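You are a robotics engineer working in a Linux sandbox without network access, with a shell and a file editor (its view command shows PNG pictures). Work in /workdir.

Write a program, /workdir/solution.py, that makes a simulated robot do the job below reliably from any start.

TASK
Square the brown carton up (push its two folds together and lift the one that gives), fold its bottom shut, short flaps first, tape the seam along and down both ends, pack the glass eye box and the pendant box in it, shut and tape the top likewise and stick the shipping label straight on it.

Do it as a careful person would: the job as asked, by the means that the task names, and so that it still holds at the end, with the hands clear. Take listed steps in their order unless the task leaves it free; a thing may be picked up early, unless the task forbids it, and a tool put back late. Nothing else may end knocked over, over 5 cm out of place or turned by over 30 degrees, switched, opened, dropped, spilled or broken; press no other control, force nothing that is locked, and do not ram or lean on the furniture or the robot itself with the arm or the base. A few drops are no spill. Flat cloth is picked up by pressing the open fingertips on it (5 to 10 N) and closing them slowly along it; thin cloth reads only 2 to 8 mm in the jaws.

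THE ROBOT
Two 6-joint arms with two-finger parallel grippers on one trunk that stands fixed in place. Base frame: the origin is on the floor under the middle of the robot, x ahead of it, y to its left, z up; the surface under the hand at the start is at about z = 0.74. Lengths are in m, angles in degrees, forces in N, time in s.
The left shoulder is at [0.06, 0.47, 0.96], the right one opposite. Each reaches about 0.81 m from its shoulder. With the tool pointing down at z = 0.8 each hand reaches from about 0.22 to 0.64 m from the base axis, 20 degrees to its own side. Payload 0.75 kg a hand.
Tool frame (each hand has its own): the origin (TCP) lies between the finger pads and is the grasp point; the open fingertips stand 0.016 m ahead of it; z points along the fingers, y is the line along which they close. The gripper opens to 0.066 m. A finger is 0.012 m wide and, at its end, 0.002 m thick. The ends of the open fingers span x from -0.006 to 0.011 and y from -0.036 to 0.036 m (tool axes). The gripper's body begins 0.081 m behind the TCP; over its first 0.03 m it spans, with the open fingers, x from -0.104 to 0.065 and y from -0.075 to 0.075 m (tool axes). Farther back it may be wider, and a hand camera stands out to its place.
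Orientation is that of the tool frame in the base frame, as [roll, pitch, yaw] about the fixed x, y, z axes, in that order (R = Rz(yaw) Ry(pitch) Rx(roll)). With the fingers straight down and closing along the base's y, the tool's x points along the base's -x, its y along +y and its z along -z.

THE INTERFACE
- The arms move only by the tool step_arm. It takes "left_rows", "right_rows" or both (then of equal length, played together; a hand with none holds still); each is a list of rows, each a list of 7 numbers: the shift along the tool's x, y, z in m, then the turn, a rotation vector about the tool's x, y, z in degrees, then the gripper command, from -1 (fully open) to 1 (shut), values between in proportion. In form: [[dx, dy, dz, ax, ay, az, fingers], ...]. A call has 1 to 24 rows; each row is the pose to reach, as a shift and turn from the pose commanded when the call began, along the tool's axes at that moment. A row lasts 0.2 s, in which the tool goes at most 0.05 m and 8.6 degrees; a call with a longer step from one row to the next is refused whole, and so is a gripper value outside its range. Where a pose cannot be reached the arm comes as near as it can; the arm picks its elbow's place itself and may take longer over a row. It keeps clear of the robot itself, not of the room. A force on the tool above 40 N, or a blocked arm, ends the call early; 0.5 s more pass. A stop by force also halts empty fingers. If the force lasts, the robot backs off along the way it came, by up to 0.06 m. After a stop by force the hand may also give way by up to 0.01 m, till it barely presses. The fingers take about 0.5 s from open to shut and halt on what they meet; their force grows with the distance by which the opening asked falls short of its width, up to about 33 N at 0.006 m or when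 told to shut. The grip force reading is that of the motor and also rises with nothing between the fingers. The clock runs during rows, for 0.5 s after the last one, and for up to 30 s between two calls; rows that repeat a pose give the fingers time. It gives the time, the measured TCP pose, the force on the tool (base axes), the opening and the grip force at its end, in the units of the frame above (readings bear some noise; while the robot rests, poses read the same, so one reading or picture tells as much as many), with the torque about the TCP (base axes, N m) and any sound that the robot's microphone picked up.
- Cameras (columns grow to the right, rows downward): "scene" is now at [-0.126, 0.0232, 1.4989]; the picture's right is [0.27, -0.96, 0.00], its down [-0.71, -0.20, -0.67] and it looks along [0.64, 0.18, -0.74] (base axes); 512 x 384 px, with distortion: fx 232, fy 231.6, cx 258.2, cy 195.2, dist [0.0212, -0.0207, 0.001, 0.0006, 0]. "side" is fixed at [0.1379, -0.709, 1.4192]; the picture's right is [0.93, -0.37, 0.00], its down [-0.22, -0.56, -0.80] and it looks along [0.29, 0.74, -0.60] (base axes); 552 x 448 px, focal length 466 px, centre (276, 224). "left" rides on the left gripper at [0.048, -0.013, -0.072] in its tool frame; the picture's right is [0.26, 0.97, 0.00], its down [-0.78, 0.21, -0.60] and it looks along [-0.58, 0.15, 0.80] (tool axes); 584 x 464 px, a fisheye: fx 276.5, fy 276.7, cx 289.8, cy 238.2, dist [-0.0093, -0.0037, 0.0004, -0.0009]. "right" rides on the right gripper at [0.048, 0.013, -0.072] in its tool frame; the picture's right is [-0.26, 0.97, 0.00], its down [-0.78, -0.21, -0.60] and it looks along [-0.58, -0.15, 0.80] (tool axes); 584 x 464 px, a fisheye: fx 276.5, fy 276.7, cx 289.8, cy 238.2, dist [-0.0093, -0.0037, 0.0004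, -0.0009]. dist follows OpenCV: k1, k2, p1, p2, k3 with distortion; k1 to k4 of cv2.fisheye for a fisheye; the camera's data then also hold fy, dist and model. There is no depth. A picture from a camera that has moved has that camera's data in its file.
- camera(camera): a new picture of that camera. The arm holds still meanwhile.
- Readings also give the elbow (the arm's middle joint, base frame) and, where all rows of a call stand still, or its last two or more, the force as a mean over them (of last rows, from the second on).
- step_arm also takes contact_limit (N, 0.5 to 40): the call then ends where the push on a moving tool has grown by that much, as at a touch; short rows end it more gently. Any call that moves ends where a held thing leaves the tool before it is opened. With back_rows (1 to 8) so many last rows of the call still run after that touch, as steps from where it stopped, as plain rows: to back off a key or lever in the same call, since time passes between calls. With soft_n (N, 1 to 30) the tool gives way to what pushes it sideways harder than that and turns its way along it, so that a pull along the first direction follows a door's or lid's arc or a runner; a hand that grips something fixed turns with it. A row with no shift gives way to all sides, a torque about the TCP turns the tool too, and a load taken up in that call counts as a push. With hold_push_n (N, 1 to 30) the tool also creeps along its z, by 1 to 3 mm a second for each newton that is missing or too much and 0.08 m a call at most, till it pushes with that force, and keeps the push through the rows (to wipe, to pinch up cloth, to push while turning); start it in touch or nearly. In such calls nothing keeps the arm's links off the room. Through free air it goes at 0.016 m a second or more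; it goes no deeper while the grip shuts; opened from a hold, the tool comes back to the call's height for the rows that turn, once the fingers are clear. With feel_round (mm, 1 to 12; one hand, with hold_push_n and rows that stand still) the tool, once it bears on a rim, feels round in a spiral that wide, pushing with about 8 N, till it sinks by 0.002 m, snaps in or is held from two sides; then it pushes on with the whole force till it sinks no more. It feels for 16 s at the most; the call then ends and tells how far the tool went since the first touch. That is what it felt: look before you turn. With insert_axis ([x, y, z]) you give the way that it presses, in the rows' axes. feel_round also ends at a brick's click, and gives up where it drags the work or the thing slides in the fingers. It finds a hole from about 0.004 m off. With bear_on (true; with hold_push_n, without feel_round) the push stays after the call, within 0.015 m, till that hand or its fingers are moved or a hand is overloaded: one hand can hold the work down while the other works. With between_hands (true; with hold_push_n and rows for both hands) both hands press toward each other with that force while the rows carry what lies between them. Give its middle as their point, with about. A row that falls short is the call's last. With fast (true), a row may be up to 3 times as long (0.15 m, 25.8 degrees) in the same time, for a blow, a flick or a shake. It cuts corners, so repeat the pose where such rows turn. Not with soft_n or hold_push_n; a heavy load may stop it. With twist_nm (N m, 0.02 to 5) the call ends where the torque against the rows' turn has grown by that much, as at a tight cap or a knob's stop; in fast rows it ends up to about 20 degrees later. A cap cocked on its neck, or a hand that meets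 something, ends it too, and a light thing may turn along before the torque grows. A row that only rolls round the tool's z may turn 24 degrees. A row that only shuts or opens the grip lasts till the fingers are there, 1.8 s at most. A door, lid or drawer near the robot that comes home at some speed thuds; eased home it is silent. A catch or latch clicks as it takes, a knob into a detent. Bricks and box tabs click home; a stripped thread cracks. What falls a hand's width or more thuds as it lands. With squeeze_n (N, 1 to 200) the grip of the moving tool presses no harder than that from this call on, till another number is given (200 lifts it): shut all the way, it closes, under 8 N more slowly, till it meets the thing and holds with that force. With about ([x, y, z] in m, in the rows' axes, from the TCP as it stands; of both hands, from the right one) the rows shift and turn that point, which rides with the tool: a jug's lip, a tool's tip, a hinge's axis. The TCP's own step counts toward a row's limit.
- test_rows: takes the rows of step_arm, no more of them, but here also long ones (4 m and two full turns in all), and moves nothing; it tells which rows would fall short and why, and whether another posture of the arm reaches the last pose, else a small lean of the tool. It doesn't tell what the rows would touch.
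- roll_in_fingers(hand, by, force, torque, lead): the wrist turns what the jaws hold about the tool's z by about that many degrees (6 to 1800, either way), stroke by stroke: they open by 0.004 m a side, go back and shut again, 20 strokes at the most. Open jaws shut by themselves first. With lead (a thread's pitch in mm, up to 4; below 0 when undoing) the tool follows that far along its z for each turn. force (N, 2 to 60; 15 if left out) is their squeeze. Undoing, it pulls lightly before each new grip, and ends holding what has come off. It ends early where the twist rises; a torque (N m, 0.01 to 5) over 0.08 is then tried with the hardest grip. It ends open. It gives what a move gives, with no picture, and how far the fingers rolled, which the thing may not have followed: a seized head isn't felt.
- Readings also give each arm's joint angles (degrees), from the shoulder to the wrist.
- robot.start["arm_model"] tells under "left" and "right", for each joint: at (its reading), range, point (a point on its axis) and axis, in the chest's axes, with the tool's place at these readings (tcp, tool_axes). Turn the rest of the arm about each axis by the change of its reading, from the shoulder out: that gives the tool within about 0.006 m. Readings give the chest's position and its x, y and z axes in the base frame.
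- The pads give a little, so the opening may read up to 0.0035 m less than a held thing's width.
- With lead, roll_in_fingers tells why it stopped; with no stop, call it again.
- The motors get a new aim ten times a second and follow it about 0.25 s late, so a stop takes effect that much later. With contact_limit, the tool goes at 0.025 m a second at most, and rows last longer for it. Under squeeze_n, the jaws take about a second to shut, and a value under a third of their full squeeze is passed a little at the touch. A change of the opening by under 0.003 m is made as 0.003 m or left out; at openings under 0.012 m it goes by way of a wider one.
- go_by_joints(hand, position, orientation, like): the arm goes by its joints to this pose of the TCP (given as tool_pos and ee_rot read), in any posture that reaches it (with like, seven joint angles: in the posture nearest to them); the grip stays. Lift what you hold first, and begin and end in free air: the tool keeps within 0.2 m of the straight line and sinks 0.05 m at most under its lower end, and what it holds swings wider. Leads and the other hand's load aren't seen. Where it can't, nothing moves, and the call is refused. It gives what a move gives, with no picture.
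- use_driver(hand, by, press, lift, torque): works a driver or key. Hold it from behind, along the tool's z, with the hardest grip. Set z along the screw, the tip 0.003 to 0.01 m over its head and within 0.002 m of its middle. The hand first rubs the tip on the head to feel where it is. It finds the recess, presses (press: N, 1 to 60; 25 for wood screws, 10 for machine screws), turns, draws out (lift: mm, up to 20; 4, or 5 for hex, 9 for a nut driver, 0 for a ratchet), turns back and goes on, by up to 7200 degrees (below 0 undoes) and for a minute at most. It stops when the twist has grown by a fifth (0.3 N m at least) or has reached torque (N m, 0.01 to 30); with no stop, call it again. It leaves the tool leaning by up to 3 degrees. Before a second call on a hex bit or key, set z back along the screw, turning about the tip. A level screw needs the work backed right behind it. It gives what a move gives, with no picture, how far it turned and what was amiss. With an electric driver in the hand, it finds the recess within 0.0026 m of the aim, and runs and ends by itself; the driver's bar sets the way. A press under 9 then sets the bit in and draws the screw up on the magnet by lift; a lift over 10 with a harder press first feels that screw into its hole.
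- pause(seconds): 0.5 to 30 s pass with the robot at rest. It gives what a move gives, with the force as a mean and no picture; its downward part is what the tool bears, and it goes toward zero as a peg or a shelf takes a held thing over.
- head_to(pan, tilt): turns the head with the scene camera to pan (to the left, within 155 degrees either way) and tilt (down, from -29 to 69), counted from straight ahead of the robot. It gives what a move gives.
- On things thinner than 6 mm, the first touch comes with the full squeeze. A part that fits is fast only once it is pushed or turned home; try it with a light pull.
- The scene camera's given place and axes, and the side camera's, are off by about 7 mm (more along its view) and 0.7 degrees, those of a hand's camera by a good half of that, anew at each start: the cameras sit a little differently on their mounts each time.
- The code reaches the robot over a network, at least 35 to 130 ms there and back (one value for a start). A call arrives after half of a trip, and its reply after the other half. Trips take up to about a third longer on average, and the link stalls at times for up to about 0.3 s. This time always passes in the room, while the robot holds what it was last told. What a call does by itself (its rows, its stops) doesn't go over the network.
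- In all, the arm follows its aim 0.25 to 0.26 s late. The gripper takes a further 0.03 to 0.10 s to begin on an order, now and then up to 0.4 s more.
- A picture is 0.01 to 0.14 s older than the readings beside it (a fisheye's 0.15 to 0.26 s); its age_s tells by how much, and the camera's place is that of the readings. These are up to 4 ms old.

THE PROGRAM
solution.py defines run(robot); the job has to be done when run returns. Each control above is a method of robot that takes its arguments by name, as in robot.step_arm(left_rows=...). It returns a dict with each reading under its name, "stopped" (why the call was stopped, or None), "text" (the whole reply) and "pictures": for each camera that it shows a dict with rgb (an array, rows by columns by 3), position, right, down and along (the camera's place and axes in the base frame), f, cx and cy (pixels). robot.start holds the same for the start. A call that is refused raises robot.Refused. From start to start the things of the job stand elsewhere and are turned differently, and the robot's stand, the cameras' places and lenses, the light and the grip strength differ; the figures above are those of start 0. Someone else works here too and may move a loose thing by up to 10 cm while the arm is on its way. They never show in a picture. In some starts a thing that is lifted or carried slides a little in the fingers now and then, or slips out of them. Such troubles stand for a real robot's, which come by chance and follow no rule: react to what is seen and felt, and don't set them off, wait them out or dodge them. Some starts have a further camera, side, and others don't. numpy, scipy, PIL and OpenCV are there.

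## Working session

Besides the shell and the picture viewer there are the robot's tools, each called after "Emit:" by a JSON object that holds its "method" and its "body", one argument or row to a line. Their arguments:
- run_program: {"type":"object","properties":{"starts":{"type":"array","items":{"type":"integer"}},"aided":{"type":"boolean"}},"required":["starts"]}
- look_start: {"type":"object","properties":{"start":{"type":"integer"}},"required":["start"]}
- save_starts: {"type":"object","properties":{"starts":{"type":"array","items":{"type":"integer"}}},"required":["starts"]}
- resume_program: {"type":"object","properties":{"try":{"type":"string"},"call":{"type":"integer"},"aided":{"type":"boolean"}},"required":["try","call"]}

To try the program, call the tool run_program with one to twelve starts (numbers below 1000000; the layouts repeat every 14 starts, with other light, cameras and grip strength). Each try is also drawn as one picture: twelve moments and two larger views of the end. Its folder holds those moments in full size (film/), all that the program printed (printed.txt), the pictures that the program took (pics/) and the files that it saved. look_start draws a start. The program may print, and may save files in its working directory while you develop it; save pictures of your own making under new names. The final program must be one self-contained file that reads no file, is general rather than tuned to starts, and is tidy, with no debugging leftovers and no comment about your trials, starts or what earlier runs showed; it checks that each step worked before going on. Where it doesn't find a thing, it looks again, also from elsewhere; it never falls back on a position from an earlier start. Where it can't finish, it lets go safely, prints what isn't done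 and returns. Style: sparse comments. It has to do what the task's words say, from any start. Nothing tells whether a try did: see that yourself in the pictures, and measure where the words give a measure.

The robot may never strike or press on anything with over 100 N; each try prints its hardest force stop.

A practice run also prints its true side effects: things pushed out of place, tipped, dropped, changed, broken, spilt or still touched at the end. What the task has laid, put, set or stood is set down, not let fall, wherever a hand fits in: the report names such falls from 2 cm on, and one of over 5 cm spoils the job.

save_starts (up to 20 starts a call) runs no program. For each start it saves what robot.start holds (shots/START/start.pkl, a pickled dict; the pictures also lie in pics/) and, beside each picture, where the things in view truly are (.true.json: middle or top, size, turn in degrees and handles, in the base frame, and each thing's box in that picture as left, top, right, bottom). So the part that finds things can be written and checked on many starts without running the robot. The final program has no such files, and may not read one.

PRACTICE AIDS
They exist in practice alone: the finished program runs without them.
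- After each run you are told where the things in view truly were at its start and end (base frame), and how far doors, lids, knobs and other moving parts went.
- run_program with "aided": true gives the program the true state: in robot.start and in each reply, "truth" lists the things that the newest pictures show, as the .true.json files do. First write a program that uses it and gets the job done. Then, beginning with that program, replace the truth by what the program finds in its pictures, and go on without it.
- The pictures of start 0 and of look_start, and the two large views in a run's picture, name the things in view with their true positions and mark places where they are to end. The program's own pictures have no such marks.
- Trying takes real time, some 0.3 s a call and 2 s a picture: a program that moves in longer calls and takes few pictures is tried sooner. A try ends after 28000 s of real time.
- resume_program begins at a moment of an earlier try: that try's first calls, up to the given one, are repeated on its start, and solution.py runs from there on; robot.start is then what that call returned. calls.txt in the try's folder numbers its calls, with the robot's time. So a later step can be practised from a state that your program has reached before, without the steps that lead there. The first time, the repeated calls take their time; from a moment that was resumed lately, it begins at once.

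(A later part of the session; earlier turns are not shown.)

```bash
cd /workdir; ls; wc -l src/*.py; cat src/a_geo.py
```

```text
dev
dr
errs
lg
pics
runs
shots
solution.py
src
start0
tmp
  158 src/a_geo.py
  208 src/b_rig.py
  170 src/c_things.py
  269 src/d_eyes.py
   61 src/dry.py
  671 src/e_job.py
   12 src/mk.py
    4 src/sub.py
   35 src/x1.py
   10 src/xh.py
  157 src/z_dev.py
 1755 total
"""Squares up a flat carton, shuts and tapes its bottom, packs it, shuts and tapes its top and labels it."""
from contextlib import suppress
from copy import copy
from dataclasses import dataclass, field, replace
from itertools import product

import cv2
import numpy as np
from scipy import ndimage
from scipy.optimize import least_squares
from scipy.spatial.transform import Rotation

X, Y, Z = np.eye(3)
SIDE = {'left': 1.0, 'right': -1.0}
TABLE = 0.74
OPEN, SHUT = -1.0, 1.0


class Trouble(Exception):
    """A step did not work."""


# ---------------------------------------------------------------- geometry

def unit(v):
    return np.asarray(v, float) / np.linalg.norm(v)


def turn(vector):
    return Rotation.from_rotvec(vector, degrees=True).as_matrix()


def rot(axis, angle):
    x, y, z = unit(axis)
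    k = np.array([[0, -z, y], [z, 0, -x], [-y, x, 0]])
    return np.eye(3) + sin(angle) * k + (1 - cos(angle)) * k @ k


def rotvec(R):
    return Rotation.from_matrix(R).as_rotvec(degrees=True)


def sin(angle):
    return np.sin(np.radians(angle))


def cos(angle):
    return np.cos(np.radians(angle))


def heading(v):
    return np.degrees(np.arctan2(v[1], v[0]))


def wrap(angle, period=360, around=0):
    return (angle - around + period / 2) % period - period / 2 + around


def mix(a, b, t):
    return np.asarray(a) * (1 - t) + np.asarray(b) * t


def frame(z, y):
    z = unit(z)
    y = unit(y - z * (y @ z))
    return np.c_[np.cross(y, z), y, z]


def tool(az, tilt, roll=0):
    """Fingers down, then swung by tilt toward the heading az."""
    return rot(Z, az) @ rot(Y, 180 - tilt) @ rot(Z, roll)


TIP = np.array([0.0025, 0, 0.016])


def by_tip(point, R, grip=None):
    return point - R @ TIP, R, grip


def jaws(width):
    return 1 - width / 0.033


# ---------------------------------------------------------------- the arms

LIMITS = np.array([[-175, 175], [-104, 70], [2, 178], [-175, 175], [-105, 126], [-175, 175.0]])
UPPER_ARM, FOREARM, HAND, WRIST_REACH = np.array([0.05955, 0, 0.3]), 0.3, 0.1997, 0.599


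def shoulder(hand):
    return np.array([0.06, 0.47 * SIDE[hand], 0.96])


def forward(hand, q):
    """Tool position and orientation, elbow and wrist at the joint angles q."""
    s = -SIDE[hand]
    upper = rot(Z, s * q[0]) @ rot(Y, q[1])
    fore = upper @ rot(Y, q[2])
    R = fore @ rot(Z, s * q[3]) @ rot(Y, q[4]) @ rot(Z, s * q[5])
    elbow = shoulder(hand) + upper @ UPPER_ARM
    wrist = elbow + FOREARM * fore[:, 2]
    return wrist + HAND * R[:, 2], R, elbow, wrist


def inverse(hand, p, R, wrist_up=False):
    """Joint angles for a tool pose, or None out of reach."""
    s = -SIDE[hand]
    w = p - HAND * R[:, 2] - shoulder(hand)
    a, crank = np.linalg.norm(UPPER_ARM), np.arctan2(UPPER_ARM[0], UPPER_ARM[2])
    c = (w @ w - a * a - FOREARM ** 2) / (2 * a * FOREARM)
    if abs(c) > 1:
        return None
    bend = np.arccos(c)
    lift = np.arctan2(np.hypot(w[0], w[1]), w[2]) - np.arctan2(FOREARM * np.sin(bend), a + FOREARM * c) - crank
    az = np.arctan2(w[1], w[0])
    M = (rot(Z, np.degrees(az)) @ rot(Y, np.degrees(lift + bend + crank))).T @ R
    k = -1 if wrist_up else 1
    return np.degrees([s * az, lift, bend + crank, s * np.arctan2(k * M[1, 2], k * M[0, 2]),
                       k * np.arccos(np.clip(M[2, 2], -1, 1)), s * np.arctan2(k * M[2, 1], -k * M[2, 0])])


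def lean_into_reach(hand, p, R, most=12):
    """Swings the tool a little toward the line from the shoulder where the wrist would be out of reach."""
    way = p - shoulder(hand)
    length = np.linalg.norm(way)
    allowed = np.arccos(np.clip((length ** 2 + HAND ** 2 - WRIST_REACH ** 2) / (2 * length * HAND), -1, 1))
    excess = np.degrees(np.arccos(np.clip(way @ R[:, 2] / length, -1, 1)) - allowed)
    return R if excess <= 0 else rot(np.cross(R[:, 2], way), min(excess, most)) @ R


def joint_margin(q):
    return -99 if q is None else min((q - LIMITS[:, 0]).min(), (LIMITS[:, 1] - q).min(), abs(q[4]) - 2)


def box_points(low, high, gap):
    grid = [np.linspace(a, b, int(np.ceil((b - a) / gap)) + 1) for a, b in zip(low, high)]
    P = np.stack(np.meshgrid(*grid), -1).reshape(-1, 3)
    return P[(np.isclose(P, low) | np.isclose(P, high)).any(1)]


def box_distance(P, centre, R, size):
    d = np.abs((P - centre) @ R) - np.asarray(size) / 2
    return np.linalg.norm(np.maximum(d, 0), axis=-1) + np.minimum(d.max(-1), 0)


# Rail, motor, the two cameras and the wrist, in tool millimetres.
HAND_PARTS = [((-28, -75, -94), (25, 75, -67)), ((-38, -30, -132), (15, 30, -94)), ((-104, -25, -111), (-60, 25, -85)),
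              ((-125, -25, -130), (-60, 25, -111)), ((40, -28, -88), (65, 28, -66)), ((-22, -22, -200), (22, 22, -132))]
PLATFORM = np.array([-0.11, 0, 0.733]), np.eye(3), (0.6, 1.4, 0.2)
HAND_BODY = np.vstack([box_points(low, high, 20) for low, high in HAND_PARTS]) / 1000


def hand_points(p, R, grip):
    fingers = [(x, side * (16.5 * (1 - grip) + y), 16 - 61 * t) for t in np.linspace(0, 1, 6) for side in (-1, 1)
               for x in np.linspace(-3.5 - 23.5 * t, 8.5 + 21.5 * t, 3) for y in (0, 2 + 25 * t)]
    return p + np.vstack([HAND_BODY, np.array(fingers) / 1000]) @ R.T
```

```bash
cd /workdir; cat src/b_rig.py; cat src/c_things.py
```

```text
class Arm:
    """One arm: its calibration, the pose aimed at and the command that stands for it."""

    def __init__(self, name):
        self.name = name
        self.cal = np.zeros(15)  # joint offsets, camera turn, camera shift and shoulder shift, in degrees and mm
        self.slack = np.zeros(6)
        self.grip = OPEN
        self.wrist_up = False
        self.sent_is_exact = False

    def read(self, reply):
        key = self.name + '_'
        self.q = np.delete(reply[key + 'joint angles'], 2)
        R = Rotation.from_euler('xyz', reply[key + 'ee_rot'], degrees=True).as_matrix()
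        self.reading = np.array(reply[key + 'tool_pos']), R
        self.width = reply[key + 'width']
        self.force = np.array(reply[key + 'ft_force'])

    def true_pose(self):
        p, R = forward(self.name, self.q + self.cal[:6])[:2]
        p0, R0 = forward(self.name, self.q)[:2]
        return self.reading[0] + p - p0 + self.cal[12:] / 1000, R @ R0.T @ self.reading[1]

    def tip(self):
        p, R = self.true_pose()
        return p + R @ TIP

    def aim_here(self):
        self.p, self.R = self.true_pose()
        self.sent, self.sent_is_exact = self.reading, False

    def recalibrate(self, cal):
        q = self.joints(self.p, self.R)
        self.cal = cal
        self.p, self.R = self.pose(q)

    def joints(self, p, R):
        q = inverse(self.name, p - self.cal[12:] / 1000, R, self.wrist_up)
        return None if q is None else q - self.cal[:6]

    def pose(self, q):
        p, R = forward(self.name, q + self.cal[:6])[:2]
        return p + self.cal[12:] / 1000, R

    def commands(self, path):
        """Leads each pose by what the joints will lose to their weight and friction."""
        last, slack, out = self.joints(self.p, self.R), self.slack, []
        for p, R, grip in path:
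            q = self.joints(p, R)
            if joint_margin(q) < 0:
                raise Trouble(f'the {self.name} hand cannot reach {np.round(p, 3)}')
            if last is not None:
                slack = np.clip(slack + np.clip((q - last) / 0.15, -1, 1), -1, 1)
            last = q
            tcp, _, elbow, wrist = forward(self.name, q)
            load = sum(w * np.hypot(*(a - shoulder(self.name))[:2]) for w, a in ((8.8, elbow), (8.8, wrist), (4.9, tcp)))
            lead = slack * [0.18, 0.23 + 0.06 * load, 0.52, 0.27, 0.27, 0.2] - [0, 0.15 + 0.1 * load, 0.5, 0, 0, 0]
            out.append((*forward(self.name, q + lead)[:2], grip, slack))
        return out

    def give(self, p, force):
        """How far past p the hand must be sent to push there with this force."""
        around = np.cross(Z, p - shoulder(self.name))
        return around * (around @ force) / 125 + force / 2500

    def complete(self, p=None, R=None, grip=None):
        p = self.p if p is None else np.array(p, float)
        R = lean_into_reach(self.name, p - self.cal[12:] / 1000, self.R if R is None else R)
        return p, R, self.grip if grip is None else grip


class Rig:
    """Moves the arms in true base coordinates."""

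    def __init__(self, robot):
        self.robot = robot
        self.arms = {name: Arm(name) for name in SIDE}
        self.left, self.right = self.arms['left'], self.arms['right']
        self.heard = ''
        self.take(robot.start)
        for arm in self.arms.values():
            arm.aim_here()

    def take(self, reply):
        for arm in self.arms.values():
            arm.read(reply)
        self.heard += ' '.join(line for line in reply['text'].split('\n') if line.startswith('heard'))
        return reply

    def pause(self, seconds):
        self.take(self.robot.pause(seconds=seconds))

    def by_joints(self, arm, command, like):
        angles = Rotation.from_matrix(command[1]).as_euler('xyz', degrees=True)
        self.take(self.robot.go_by_joints(hand=arm.name, position=list(command[0]), orientation=list(angles),
                                          like=list(np.insert(like, 2, 0))))
        arm.sent, arm.sent_is_exact = command, True

    def resync(self, hand):
        """After a stop the command is known only roughly; a move by joints sets it anew."""
        arm = self.arms[hand]
        if not arm.sent_is_exact:
            with suppress(self.robot.Refused):
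                self.by_joints(arm, arm.sent, arm.q)

    def bend_wrist(self, hand, up):
        """Takes the wrist through its straight pose, which only a move by joints can do."""
        arm = self.arms[hand]
        if arm.wrist_up != up:
            q = np.array([25, -15, 115, 0, 16 if up else -16, 0.0])
            self.travel(**{hand: arm.pose(q)})
            q[4] *= -1
            self.by_joints(arm, forward(hand, q)[:2], q)
            arm.wrist_up, (arm.p, arm.R) = up, arm.pose(q)

    def play(self, paths, **options):
        """Runs lists of (position, orientation, grip), one for each hand that moves."""
        count = max(map(len, paths.values()))
        paths = {h: [self.arms[h].complete(*pose) for pose in path + path[-1:] * (count - len(path))]
                 for h, path in paths.items()}
        plans = {h: self.arms[h].commands(path) for h, path in paths.items()}
        self.heard = ''
        for first in range(0, count, 24):
            last, rows = min(first + 24, count), {}
            for h, plan in plans.items():
                p0, R0 = self.arms[h].sent
                rows[h + '_rows'] = [[*(R0.T @ (p - p0)), *rotvec(R0.T @ R), float(g)] for p, R, g, _ in plan[first:last]]
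            why = self.take(self.robot.step_arm(**rows, **options))['stopped']
            for h, plan in plans.items():
                arm = self.arms[h]
                arm.p, arm.R, arm.grip = paths[h][last - 1]
                arm.sent, arm.slack = plan[last - 1][:2], plan[last - 1][3]
                if why:
                    arm.aim_here()
            if why:
                raise Trouble(why)

    def line(self, step=0.032, swing=6, hold=0, options=None, **targets):
        """Straight moves of one or both hands; parts of a target that are None stay as they are."""
        ends = {h: self.arms[h].complete(*target) for h, target in targets.items()}
        turns = {h: rotvec(R @ self.arms[h].R.T) for h, (_, R, _) in ends.items()}
        count = 1 + int(max(max(np.linalg.norm(ends[h][0] - self.arms[h].p) / step, np.linalg.norm(turns[h]) / swing, 1)
                            for h in ends))
        times = [*np.arange(1, count + 1) / count, *[1] * hold]
        self.play({h: [(mix(self.arms[h].p, p, t), turn(turns[h] * t) @ self.arms[h].R, grip) for t in times]
                   for h, (p, _, grip) in ends.items()}, **(options or {}))

    def move(self, hand, pose, step=0.032, swing=6, hold=0, **options):
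        self.line(step, swing, hold, options, **{hand: pose})

    def shift(self, hand, by, **more):
        self.move(hand, (self.arms[hand].p + by,), **more)

    def grip(self, hold=3, **grips):
        self.line(hold=hold, **{hand: (None, None, grip) for hand, grip in grips.items()})

    def follow(self, hand, path):
        self.move(hand, path[0])
        self.play({hand: path[1:]})

    def settle(self, hand, pose, within=0.002, **more):
        """Moves there and then takes up what error is left."""
        self.move(hand, pose, **more)
        for _ in range(3):
            error = pose[0] - self.arms[hand].true_pose()[0]
            if np.linalg.norm(error) < within:
                break
            self.shift(hand, 0.8 * error)

    def touch_down(self, hand, within=0.024):
        """Lowers the hand in small steps till it no longer follows; returns the tool's height."""
        arm = self.arms[hand]
        for _ in range(int(within / 0.003)):
            before = arm.tip()[2]
            self.shift(hand, -0.003 * Z)
            if before - arm.tip()[2] < 0.0012 and arm.true_pose()[0][2] - arm.p[2] > 0.002:
                return arm.true_pose()[0][2]
        raise Trouble(f'the {hand} hand found nothing to touch')

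    def press(self, hand, pose, depth=0.009):
        """Goes down onto a surface and sinks the aim this far below it, about a newton a millimetre."""
        arm = self.arms[hand]
        self.move(hand, pose, step=0.01)
        for _ in range(2):
            missing = depth - (arm.true_pose()[0][2] - arm.p[2])
            if abs(missing) > 0.0015:
                self.shift(hand, -missing * Z)

    def travel(self, pace=1.0, **targets):
        """Long moves through free air, with the joints turning evenly."""
        ways, count = {}, 1
        for h, target in targets.items():
            self.resync(h)
            arm = self.arms[h]
            p, R, grip = arm.complete(*target)
            start, end = arm.joints(arm.p, arm.R), arm.joints(p, R)
            if joint_margin(end) < 0:
                raise Trouble(f'the {h} hand cannot reach {np.round(p, 3)}')
            ways[h] = arm.q if start is None else start, end, grip
            poses = [arm.pose(mix(*ways[h][:2], t)) for t in np.linspace(0, 1, 11)]
            for a, b in zip(poses, poses[1:]):
                rows = max(np.linalg.norm(a[0] - b[0]) / 0.035, np.linalg.norm(rotvec(a[1].T @ b[1])) / 6.5)
                count = max(count, 1 + int(max(10 * rows, np.abs(end - ways[h][0]).max() / 9) / pace))
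        self.play({h: [(*self.arms[h].pose(mix(start, end, i / count)), grip) for i in range(1, count + 1)]
                   for h, (start, end, grip) in ways.items()})


# ---------------------------------------------------------------- the things

INNER, WALL, CARD, FLAP = np.array([0.21, 0.184]), 0.086, 0.0035, 0.094
HALF_LONG, HALF_WIDE = (INNER + CARD) / 2
FLAPS = 'LRFK'  # the short flaps at -u and +u, the long ones at -v and +v


@dataclass
class Carton:
    """Own axes: u along the seam, v across it, w toward the end being worked on.

    That end faces up at pitch 0 and the robot at pitch 90. The walls meet at `shear` degrees.
    """
    centre: np.ndarray
    az: float
    pitch: float = 0.0
    shear: float = 90.0
    flaps: dict = field(default_factory=lambda: dict.fromkeys(FLAPS, 0.0))
    far_end_shut: bool = False

    @property
    def R(self):
        return rot(Z, self.az) @ rot(X, self.pitch)

    def at(self, u, v, w):
        """A point measured from the middle of the rim."""
        return self.centre + self.R @ [u, v, w + WALL / 2]

    def hinge(self, name, angle):
        """Middle of a flap's crease and the directions up the flap, to its inner side and along the crease."""
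        slant = np.array([cos(self.shear), sin(self.shear), 0])
        sign = -1 if name in 'LF' else 1
        if name in 'LR':
            middle, crease, outward = sign * INNER[0] / 2 * X - 0.004 * Z, slant, sign * np.cross(slant, Z)
        else:
            middle, crease, outward = sign * INNER[1] / 2 * slant, X, sign * Y
        up, inner = Z * cos(angle) - outward * sin(angle), -outward * cos(angle) - Z * sin(angle)
        return self.at(*middle + outward * CARD / 2), self.R @ up, self.R @ inner, self.R @ crease

    def pinch(self, name, angle, aside, lean, grip, back=0.0, radius=0.074):
        """Jaws round a short flap, aside from its middle and leaning along its edge."""
        hinge, up, _, crease = self.hinge(name, angle)
        R = frame(crease * sin(lean) - up * cos(lean), np.cross(up, crease))
        return hinge + up * radius + crease * aside - back * R[:, 2], R, grip

    def push(self, name, angle, radius, aside, R, grip=SHUT, off=0.003):
        """Fingertip on the outer face of a flap."""
        hinge, up, inner, crease = self.hinge(name, angle)
        return by_tip(hinge + up * radius + crease * aside - inner * off, R, grip)

    def on_wall(self, toward, aside, gap, lift=0.0):
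        """Open fingers against the wall that lies behind the heading `toward`, in the carton's axes."""
        half = (HALF_WIDE if toward % 180 else HALF_LONG) + CARD / 2
        return by_tip(self.at(*rot(Z, toward) @ [-half - gap, aside, lift - 0.022]), self.R @ tool(toward, 28), OPEN)

    def on_corner(self, toward, gap, lift=0.0):
        """Open fingers astride the upright edge that lies behind the diagonal heading `toward`."""
        way = rot(Z, toward) @ X
        corner = -np.sign(way) * [HALF_LONG + CARD / 2, HALF_WIDE + CARD / 2, 0]
        return by_tip(self.at(*corner + (0.028 - gap) * way + (lift - 0.022) * Z), self.R @ tool(toward, 28), OPEN)

    def with_flaps(self, **angles):
        return replace(self, flaps={**self.flaps, **angles})

    def with_shear(self, shear):
        """The same carton lying on the same wall."""
        move = INNER[1] / 2 * np.array([cos(shear) - cos(self.shear), sin(shear) - sin(self.shear), 0])
        return replace(self, centre=self.centre + self.R @ move, shear=shear)

    def placed(self, xy, az):
        return replace(self, centre=np.array([xy[0], xy[1], self.centre[2]]), az=az)

    def moved(self, by, angle):
        return self.placed(self.centre[:2] + by, self.az + angle)

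    def way_to(self, xy, az):
        count = 1 + int(max(abs(az - self.az) / 3.5, np.linalg.norm(xy - self.centre[:2]) / 0.008))
        return [self.placed(mix(self.centre[:2], xy, i / count), mix(self.az, az, i / count)) for i in range(1, count + 1)]

    def parts(self):
        return dict(card=self.panels())

    def panels(self):
        """Walls and flaps as (centre, axes, size)."""
        out = []
        for name in FLAPS:
            length = INNER[int(name in 'LR')]
            hinge, up, inner, crease = self.hinge(name, 0)
            middle = hinge - up * ((hinge - self.centre) @ up)
            out.append((middle, np.c_[up, inner, crease], (WALL, CARD, length + 2 * CARD * sin(self.shear))))
            for mirror, angle in ((np.eye(3), self.flaps[name]), (np.eye(3) - 2 * np.outer(up, up), 90 * self.far_end_shut)):
                hinge, *axes = self.hinge(name, angle)
                axes = np.column_stack(axes)
                out.append((middle + mirror @ (hinge + axes[:, 0] * FLAP / 2 - middle), mirror @ axes,
                            (FLAP, CARD, length - 0.005)))
        return out


@dataclass
class Block:
    """Something that stands on the table."""
    xy: np.ndarray
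    yaw: float
    size: tuple
    colour: str = None

    def moved(self, by, angle):
        return replace(self, xy=self.xy + by, yaw=self.yaw + angle)

    def parts(self):
        return {self.colour: self.panels()}

    def at(self, x, y, z):
        return np.array([*self.xy, TABLE]) + rot(Z, self.yaw) @ [x, y, z]

    def panels(self):
        return [(self.at(0, 0, self.size[2] / 2), rot(Z, self.yaw), self.size)]


def disc(centre, axes, radius, height, count=6):
    """A cylinder made of boxes."""
    size = 2 * radius * cos(90 / count) * 1.008, 2 * radius * sin(90 / count), height
    return [(centre, axes @ rot(Z, 180 * i / count), size) for i in range(count)]


@dataclass
class Gun:
    """Own axes: x from the handle to the roller, z up as it lies on its side."""
    centre: np.ndarray
    R: np.ndarray

    @property
    def yaw(self):
        return heading(self.R[:, 0])

    def at(self, x, y, z):
        return self.centre + self.R @ [x, y, z]

    def moved(self, by, angle):
        return Gun(self.centre + [*by, 0], rot(Z, angle) @ self.R)

    def parts(self):
        return dict(tape=disc(self.at(0.0345, 0.008, 0), self.R, 0.0535, 0.05),
                    red=[(self.at(-0.0895, -0.017, 0), self.R, (0.129, 0.018, 0.03)),
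                         *disc(self.at(0.0345, 0.008, 0.025), self.R, 0.038, 0.001)])

    def panels(self):
        return [*sum(self.parts().values(), []), (self.at(0.115, -0.03, 0), self.R, (0.077, 0.065, 0.058))]


class Feeder(Block):
    """Placed by the label, which sticks out over its near edge."""

    def parts(self):
        Q = rot(Z, self.yaw)
        return dict(dark=[(self.at(0.026, 0, 0.037), Q, (0.118, 0.12, 0.074))],
                    white=[(self.at(0, 0, 0.0745), Q, (*self.size[:2], 0.001))])

    def panels(self):
        return sum(self.parts().values(), [])


LABEL = (0.114, 0.092, 0.075)
BOXES = {'pendant box': ((0.13, 0.052, 0.04), 'purple'), 'glass eye box': ((0.11, 0.055, 0.05), 'teal')}
GUN_HEIGHT, GUN_GRIP, GUN_ROLLER = TABLE + 0.029, (-0.06, -0.017, -0.004), np.array([0.1425, -0.0515, 0])
# Once lifted, the gun swings in the jaws till its handle rests on the hand.
ROLLER_IN_HAND, GUN_IN_HAND = np.array([-0.1613, -0.0381, 0.1233]), tool(0, 38).T
ROLLER = 0.011
```

```bash
cd /workdir; cat src/d_eyes.py
```

```text
# ---------------------------------------------------------------- pictures

# Ranges of hue, saturation and value once the table is white.
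COLOURS = dict(card=((20, 52), (0.3, 1), (0.14, 9)), tape=((18, 44), (0.7, 1), (0.2, 9)), red=((-22, 15), (0.42, 1), (0.2, 9)),
               teal=((140, 215), (0.3, 1), (0.12, 9)), purple=((245, 330), (0.3, 1), (0.1, 9)),
               print=((-30, 150), (0.22, 1), (0, 9)), dark=((-30, 330), (0, 1), (0, 0.36)), white=((-30, 330), (0, 0.2), (0.6, 9)))
CORNERS = np.array(list(product((-0.5, 0.5), repeat=3)))


def hsv(rgb):
    out = cv2.cvtColor(rgb.reshape(1, -1, 3).astype(np.float32), cv2.COLOR_RGB2HSV).reshape(rgb.shape)
    out[..., 0] = wrap(out[..., 0], around=150)
    return out


def has_colour(rgb, name):
    low, high = np.transpose(COLOURS[name])
    return ((hsv(rgb) >= low) & (hsv(rgb) <= high)).all(-1)


def is_background(rgb, name):
    """Neither of that colour, nor printed on it, nor so dark that it may be an arm in front of it."""
    unsure = dict(white=[], teal=['dark', 'print'], purple=['dark', 'print']).get(name, ['dark'])
    return ~np.any([has_colour(rgb, colour) for colour in (name, *unsure)], 0)


def stack(panels):
    return [np.array(column, float) for column in zip(*panels)]


def cast(origin, rays, panels):
    """After how many of its lengths each ray meets a box, and the normal of the face that it meets."""
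    centres, axes, sizes = stack(panels)
    start, way = np.einsum('bi,bij->bj', origin - centres, axes), np.einsum('ni,bij->nbj', rays, axes) + 1e-12
    a, b = (-sizes / 2 - start) / way, (sizes / 2 - start) / way
    entry = np.minimum(a, b)
    depth = np.where(entry.max(-1).clip(0) < np.maximum(a, b).min(-1), entry.max(-1), np.inf)
    box = depth.argmin(1)
    return depth.min(1), axes[box, :, entry[np.arange(len(rays)), box].argmax(1)]


@dataclass
class Outline:
    """Points on the edges of a model's boxes, and the lines of sight along which the picture has them."""
    colour: str
    box: np.ndarray
    point: np.ndarray
    axis: np.ndarray
    sight: np.ndarray
    weight: np.ndarray
    expected: int

    def gaps(self, view, parts):
        """In pixels."""
        centres, axes, sizes = (column[self.box] for column in stack(parts[self.colour]))
        normal = np.cross(centres + np.einsum('nij,nj->ni', axes, self.point * sizes) - view.place,
                          axes[np.arange(len(axes)), :, self.axis])
        return view.K[0, 0] * (normal * (self.sight @ view.axes.T)).sum(1) / np.linalg.norm(normal, axis=1)


class View:
    """A picture, balanced so that the table is white, and the camera that took it."""

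    def __init__(self, picture, arm=None):
        self.arm, self.name = copy(arm), arm.name if arm else 'scene'
        self.given = np.array(picture['position']), frame(picture['along'], np.array(picture['down']))
        self.place, self.axes = self.given
        self.K = np.array([[picture['f'], 0, picture['cx']], [0, picture.get('fy', picture['f']), picture['cy']], [0, 0, 1]])
        self.dist, self.fisheye = np.array(picture.get('dist', np.zeros(5)), float), picture.get('model') == 'fisheye'
        self.rgb = np.array(picture['rgb'], np.float32)
        table = self.read(self.pixels(box_points((0.3, -0.45, TABLE), (0.7, 0.45, TABLE), 0.01)))
        level = table.min(1)
        self.rgb /= np.maximum(np.median(table[level >= 0.8 * np.percentile(level, 99)], 0), 20)

    def correct(self, cal):
        """Places the camera by a calibration: its own turn and shift, or all of its arm's."""
        place, axes = self.given
        if self.arm:
            self.arm.cal = cal
            (p0, R0), (p, R) = self.arm.reading, self.arm.true_pose()
            place, axes, cal = p + R @ R0.T @ (place - p0), R @ R0.T @ axes, cal[6:12]
        self.place, self.axes = place + axes @ cal[3:] / 1000, axes @ turn(cal[:3])

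    def pixels(self, P):
        q = (np.reshape(P, (-1, 3)) - self.place) @ self.axes
        flat = q[:, :2] / np.maximum(q[:, 2:], 1e-6)
        if self.fisheye:
            uv = cv2.fisheye.distortPoints(flat[None], self.K, self.dist)[0]
        else:
            uv = cv2.projectPoints(np.c_[flat, np.ones(len(q))], np.zeros(3), np.zeros(3), self.K, self.dist)[0][:, 0]
        return np.where(np.linalg.norm(flat, axis=1, keepdims=True) < 1.5, uv, -99).reshape(*np.shape(P)[:-1], 2)

    def sights(self, uv):
        """Lines of sight in the camera's own axes."""
        flat = (cv2.fisheye if self.fisheye else cv2).undistortPoints(np.array([uv], float), self.K, self.dist).reshape(-1, 2)
        return np.c_[flat, np.ones(len(flat))] / np.sqrt(1 + (flat ** 2).sum(1, keepdims=True))

    def read(self, uv):
        """Colours between the pixels; black outside the picture."""
        return np.stack([ndimage.map_coordinates(layer, [uv[..., 1], uv[..., 0]], order=1)
                         for layer in np.moveaxis(self.rgb, 2, 0)], -1)

    def search(self, thing, reach, turns, cell=0.004):
        """Slides and turns a thing on the table to where its silhouette covers most of its colours."""
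        corners = np.vstack([c + CORNERS * size @ axes.T for c, axes, size in thing.panels()])
        middle, steps = corners.mean(0), int(reach / cell)
        half = int(min(1.5 * np.linalg.norm(corners - middle, axis=1).max(), 0.4) / cell)
        grid = np.mgrid[-half - steps:half + steps + 1, -half - steps:half + steps + 1, :1][..., 0].T * cell
        rgb = self.read(self.pixels(middle + grid))
        maps = {c: has_colour(rgb, c).astype(np.float32) - is_background(rgb, c) for c in thing.parts()}
        distance = np.linalg.norm(grid[half:-half, half:-half], axis=-1)
        results = []
        for angle in turns:
            score, covered = 0, np.zeros((2 * half + 1,) * 2, np.uint8)
            for colour, panels in reversed(thing.moved((0, 0), angle).parts().items()):
                shape = np.zeros_like(covered)
                for centre, axes, size in panels:
                    rays = centre + CORNERS * size @ axes.T - self.place
                    flat = self.place + rays * (middle[2] - self.place[2]) / np.minimum(rays[:, 2:], -0.01) - middle
                    cv2.fillConvexPoly(shape, cv2.convexHull(np.int32(16 * (flat[:, :2] / cell + half))), 1, shift=4)
                shape, covered = shape & ~covered, shape | covered
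                rim = cv2.dilate(shape, None, iterations=2) - shape
                score = score + cv2.matchTemplate(maps[colour], np.float32(shape) - np.float32(rim) / 2, cv2.TM_CCORR)
            score = score / covered.sum() - 0.05 * distance / reach - 0.0004 * abs(angle)
            row, column = np.unravel_index(score.argmax(), score.shape)
            results.append((score.max(), (column - steps) * cell, (row - steps) * cell, angle))
        score, dx, dy, angle = max(results)
        return thing.moved((dx, dy), angle), score

    def outline(self, colour, panels, reach):
        """Looks for each piece of the model's silhouette and ridges within `reach` pixels."""
        centres, axes, sizes = stack(panels)
        pixel = np.linalg.norm(centres.mean(0) - self.place) / self.K[0, 0]
        edges = [(b, axis, *np.insert(corner, axis, (i + 0.5) / n - 0.5))
                 for b in range(len(panels)) for axis in range(3) for corner in CORNERS[:4, 1:]
                 for n in [int(sizes[b, axis] / max(2 * pixel, 0.003) + 0.5)] for i in range(n)]
        (box, axis), point = np.int32(edges)[:, :2].T, np.array(edges)[:, 2:]
        P, D = centres[box] + np.einsum('nij,nj->ni', axes[box], point * sizes[box]), axes[box, :, axis]
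        N = np.cross(P - self.place, D)
        N /= np.linalg.norm(N, axis=1, keepdims=True)
        N *= np.sign((N * (P - centres[box])).sum(1, keepdims=True))
        depth, face = map(np.array, zip(*(cast(self.place, P + N * pixel * k - self.place, panels) for k in (-2.5, 0, 0.1, 1.5, 2.5))))
        ridge = np.isfinite(depth[[0, 4]]).all(0) & (depth[1] > 0.999) & (np.abs((face[0] * face[4]).sum(1)) < 0.7) & (colour == 'card')
        seen = ridge | np.isinf(depth[2:]).all(0)
        box, axis, point, P, D, N, ridge = (a[seen] for a in (box, axis, point, P, D, N, ridge))
        uv = self.pixels(P)
        normal = (self.pixels(P + 0.001 * D) - uv) @ [[0, 1], [-1, 0]]
        normal *= np.sign((normal * (self.pixels(P + 0.001 * N) - uv)).sum(1, keepdims=True))
        normal /= np.linalg.norm(normal, axis=1, keepdims=True) + 1e-9
        along = np.arange(-reach - 2, reach + 2.1, 0.5)
        rgb = self.read(uv[:, None] + along[:, None] * normal[:, None])
        step = np.linalg.norm(rgb[:, 2:] - rgb[:, :-2], axis=-1)
        before, strength, after = step[:, 2:-4], step[:, 3:-3], step[:, 4:-2]
        inside, outside = rgb[:, :-8], rgb[:, 8:]
        change = hsv(outside) - hsv(inside)
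        shaded_table = (change[..., 1] < -0.2) & (change[..., 2] > -0.03)
        beyond = np.where(ridge[:, None], has_colour(outside, colour), is_background(outside, colour) | shaded_table)
        valid = has_colour(inside, colour) & beyond & (strength > np.maximum(before, after))
        merit = valid * strength / (1 + (along[4:-4] / reach) ** 2)
        rows = np.flatnonzero(merit.max(1) > 0.04)
        before, strength, after = (a[rows, merit[rows].argmax(1)] for a in (before, strength, after))
        offset = along[4:-4][merit[rows].argmax(1)] + 0.25 * (after - before) / (2 * strength - before - after)
        sight = self.sights(np.vstack([uv[rows] + offset[:, None] * normal[rows], [0, 0]]))[:-1]
        return Outline(colour, box[rows], point[rows], axis[rows], sight, np.minimum(strength / 0.15, 1), len(P))

    def fit(self, model, spread, reaches=(7, 4, 2)):
        """Fits model(x), which may also move the camera, with x near zero by `spread`; returns it and its outlines."""
        x = np.zeros(len(spread))
        for reach in reaches:
            outlines = [self.outline(colour, panels, reach) for colour, panels in model(x * spread).parts().items()]

            def misfit(x):
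                parts = model(x * spread).parts()
                return np.concatenate([x, *(o.weight * soften(o.gaps(self, parts), reach / 4) / 1.5 for o in outlines)])

            x = least_squares(misfit, x, max_nfev=12, ftol=1e-3).x
        return model(x * spread), outlines


def soften(gaps, scale):
    """Makes gaps far over `scale` count for little."""
    return scale * np.sign(gaps) * np.sqrt(np.log1p((gaps / scale) ** 2))


ARM_SPREAD = np.array([1, 1, 1, 4, 4, 4, 0.4, 0.4, 0.4, 3, 3, 3, 4, 4, 4])
HEAD_SPREAD = np.array([0.5, 0.5, 0.5, 5, 5, 7])


def calibrate(views, carton):
    """Fits both arms, the scene camera and the flat carton to pictures of it."""
    spread = np.r_[ARM_SPREAD, ARM_SPREAD, HEAD_SPREAD, 0.02, 0.02, 3]

    def split(x):
        left, right, scene, pose = np.split(x * spread, [15, 30, 36])
        return dict(left=left, right=right, scene=scene), carton.moved(pose[:2], pose[2])

    def trace(view, first):
        cals, flat = split(x)
        cal = cals[view.name]
        view.correct(cal)
        if first:
            flat = view.search(flat, 0.08, range(-12, 13, 3))[0]

        def model(change):
            view.correct(cal + (np.r_[np.zeros(6), change, 0, 0, 0] if view.arm else change))
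            return flat

        return view.fit(model, np.repeat([3, 15], 3) if first else np.repeat([0.5, 3], 3), (24, 12, 6, 3) if first else (6, 3))[1][0]

    def misfit(x):
        cals, flat = split(x)
        parts, out = flat.parts(), [x]
        for view, outline in zip(views, outlines):
            view.correct(cals[view.name])
            out.append(soften(outline.gaps(view, parts), 3) / (8 if view.arm else 1.5))
        return np.concatenate(out)

    x = np.zeros(len(spread))
    for first in (True, False):
        outlines = [trace(view, first) for view in views]
        x = least_squares(misfit, x, max_nfev=15, ftol=1e-3).x
    return split(x)


class Eyes:
    def __init__(self, rig):
        self.rig, self.head = rig, np.zeros(6)

    def view(self, camera='scene'):
        arm = self.rig.arms.get(camera)
        view = View(self.rig.robot.camera(camera=camera)['pictures'][camera], arm)
        view.correct(arm.cal if arm else self.head)
        return view

    def thing(self, guess, camera='scene', reach=0.12, turns=range(-32, 33, 8), view=None):
        """The thing where the camera sees it now, or None."""
        view = view or self.view(camera)
        rough = view.search(guess, reach, turns)[0]
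        rough, score = view.search(rough, 0.03, range(-9, 10, 3), 0.003)
        thing, outlines = view.fit(lambda x: rough.moved(x[:2], x[2]), (0.01, 0.01, 5), (10, 5, 3) if view.arm else (4, 2, 2))
        return thing if self.accept(thing, view, score, outlines) else None

    def carton(self, guess):
        view = self.view()
        rough = view.search(guess, 0.12, range(-30, 31, 5))[0]
        rough, score = view.search(rough, 0.03, range(-4, 5, 2))

        def model(x):
            carton = rough.moved(x[:2], x[2]).with_flaps(**{name: guess.flaps[name] + by for name, by in zip(FLAPS, x[4:])})
            return carton.with_shear(guess.shear + x[3]) if guess.pitch else replace(carton, shear=90 + x[3])

        carton, outlines = view.fit(model, np.r_[0.006, 0.006, 2, 8 if guess.pitch else 2, [5] * 4], (6, 4, 3, 2))
        return carton if self.accept(carton, view, score, outlines) else None

    def held_gun(self, guess):
        """Fits the gun as it hangs in the jaws, turning it about the place where they hold it."""
        view, held = self.view(), guess.at(*GUN_GRIP)

        def model(x):
            R = guess.R @ turn(x[:3])
            return Gun(held + guess.R @ x[3:] - R @ GUN_GRIP, R)

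        gun, outlines = view.fit(model, (3, 3, 4, 0.008, 0.003, 0.005), (10, 6, 3, 2))
        return gun if self.accept(gun, view, 1, outlines) else None

    def accept(self, thing, view, score, outlines):
        return score > 0.3 and sum(len(o.box) for o in outlines) > 0.25 * sum(o.expected for o in outlines)
```

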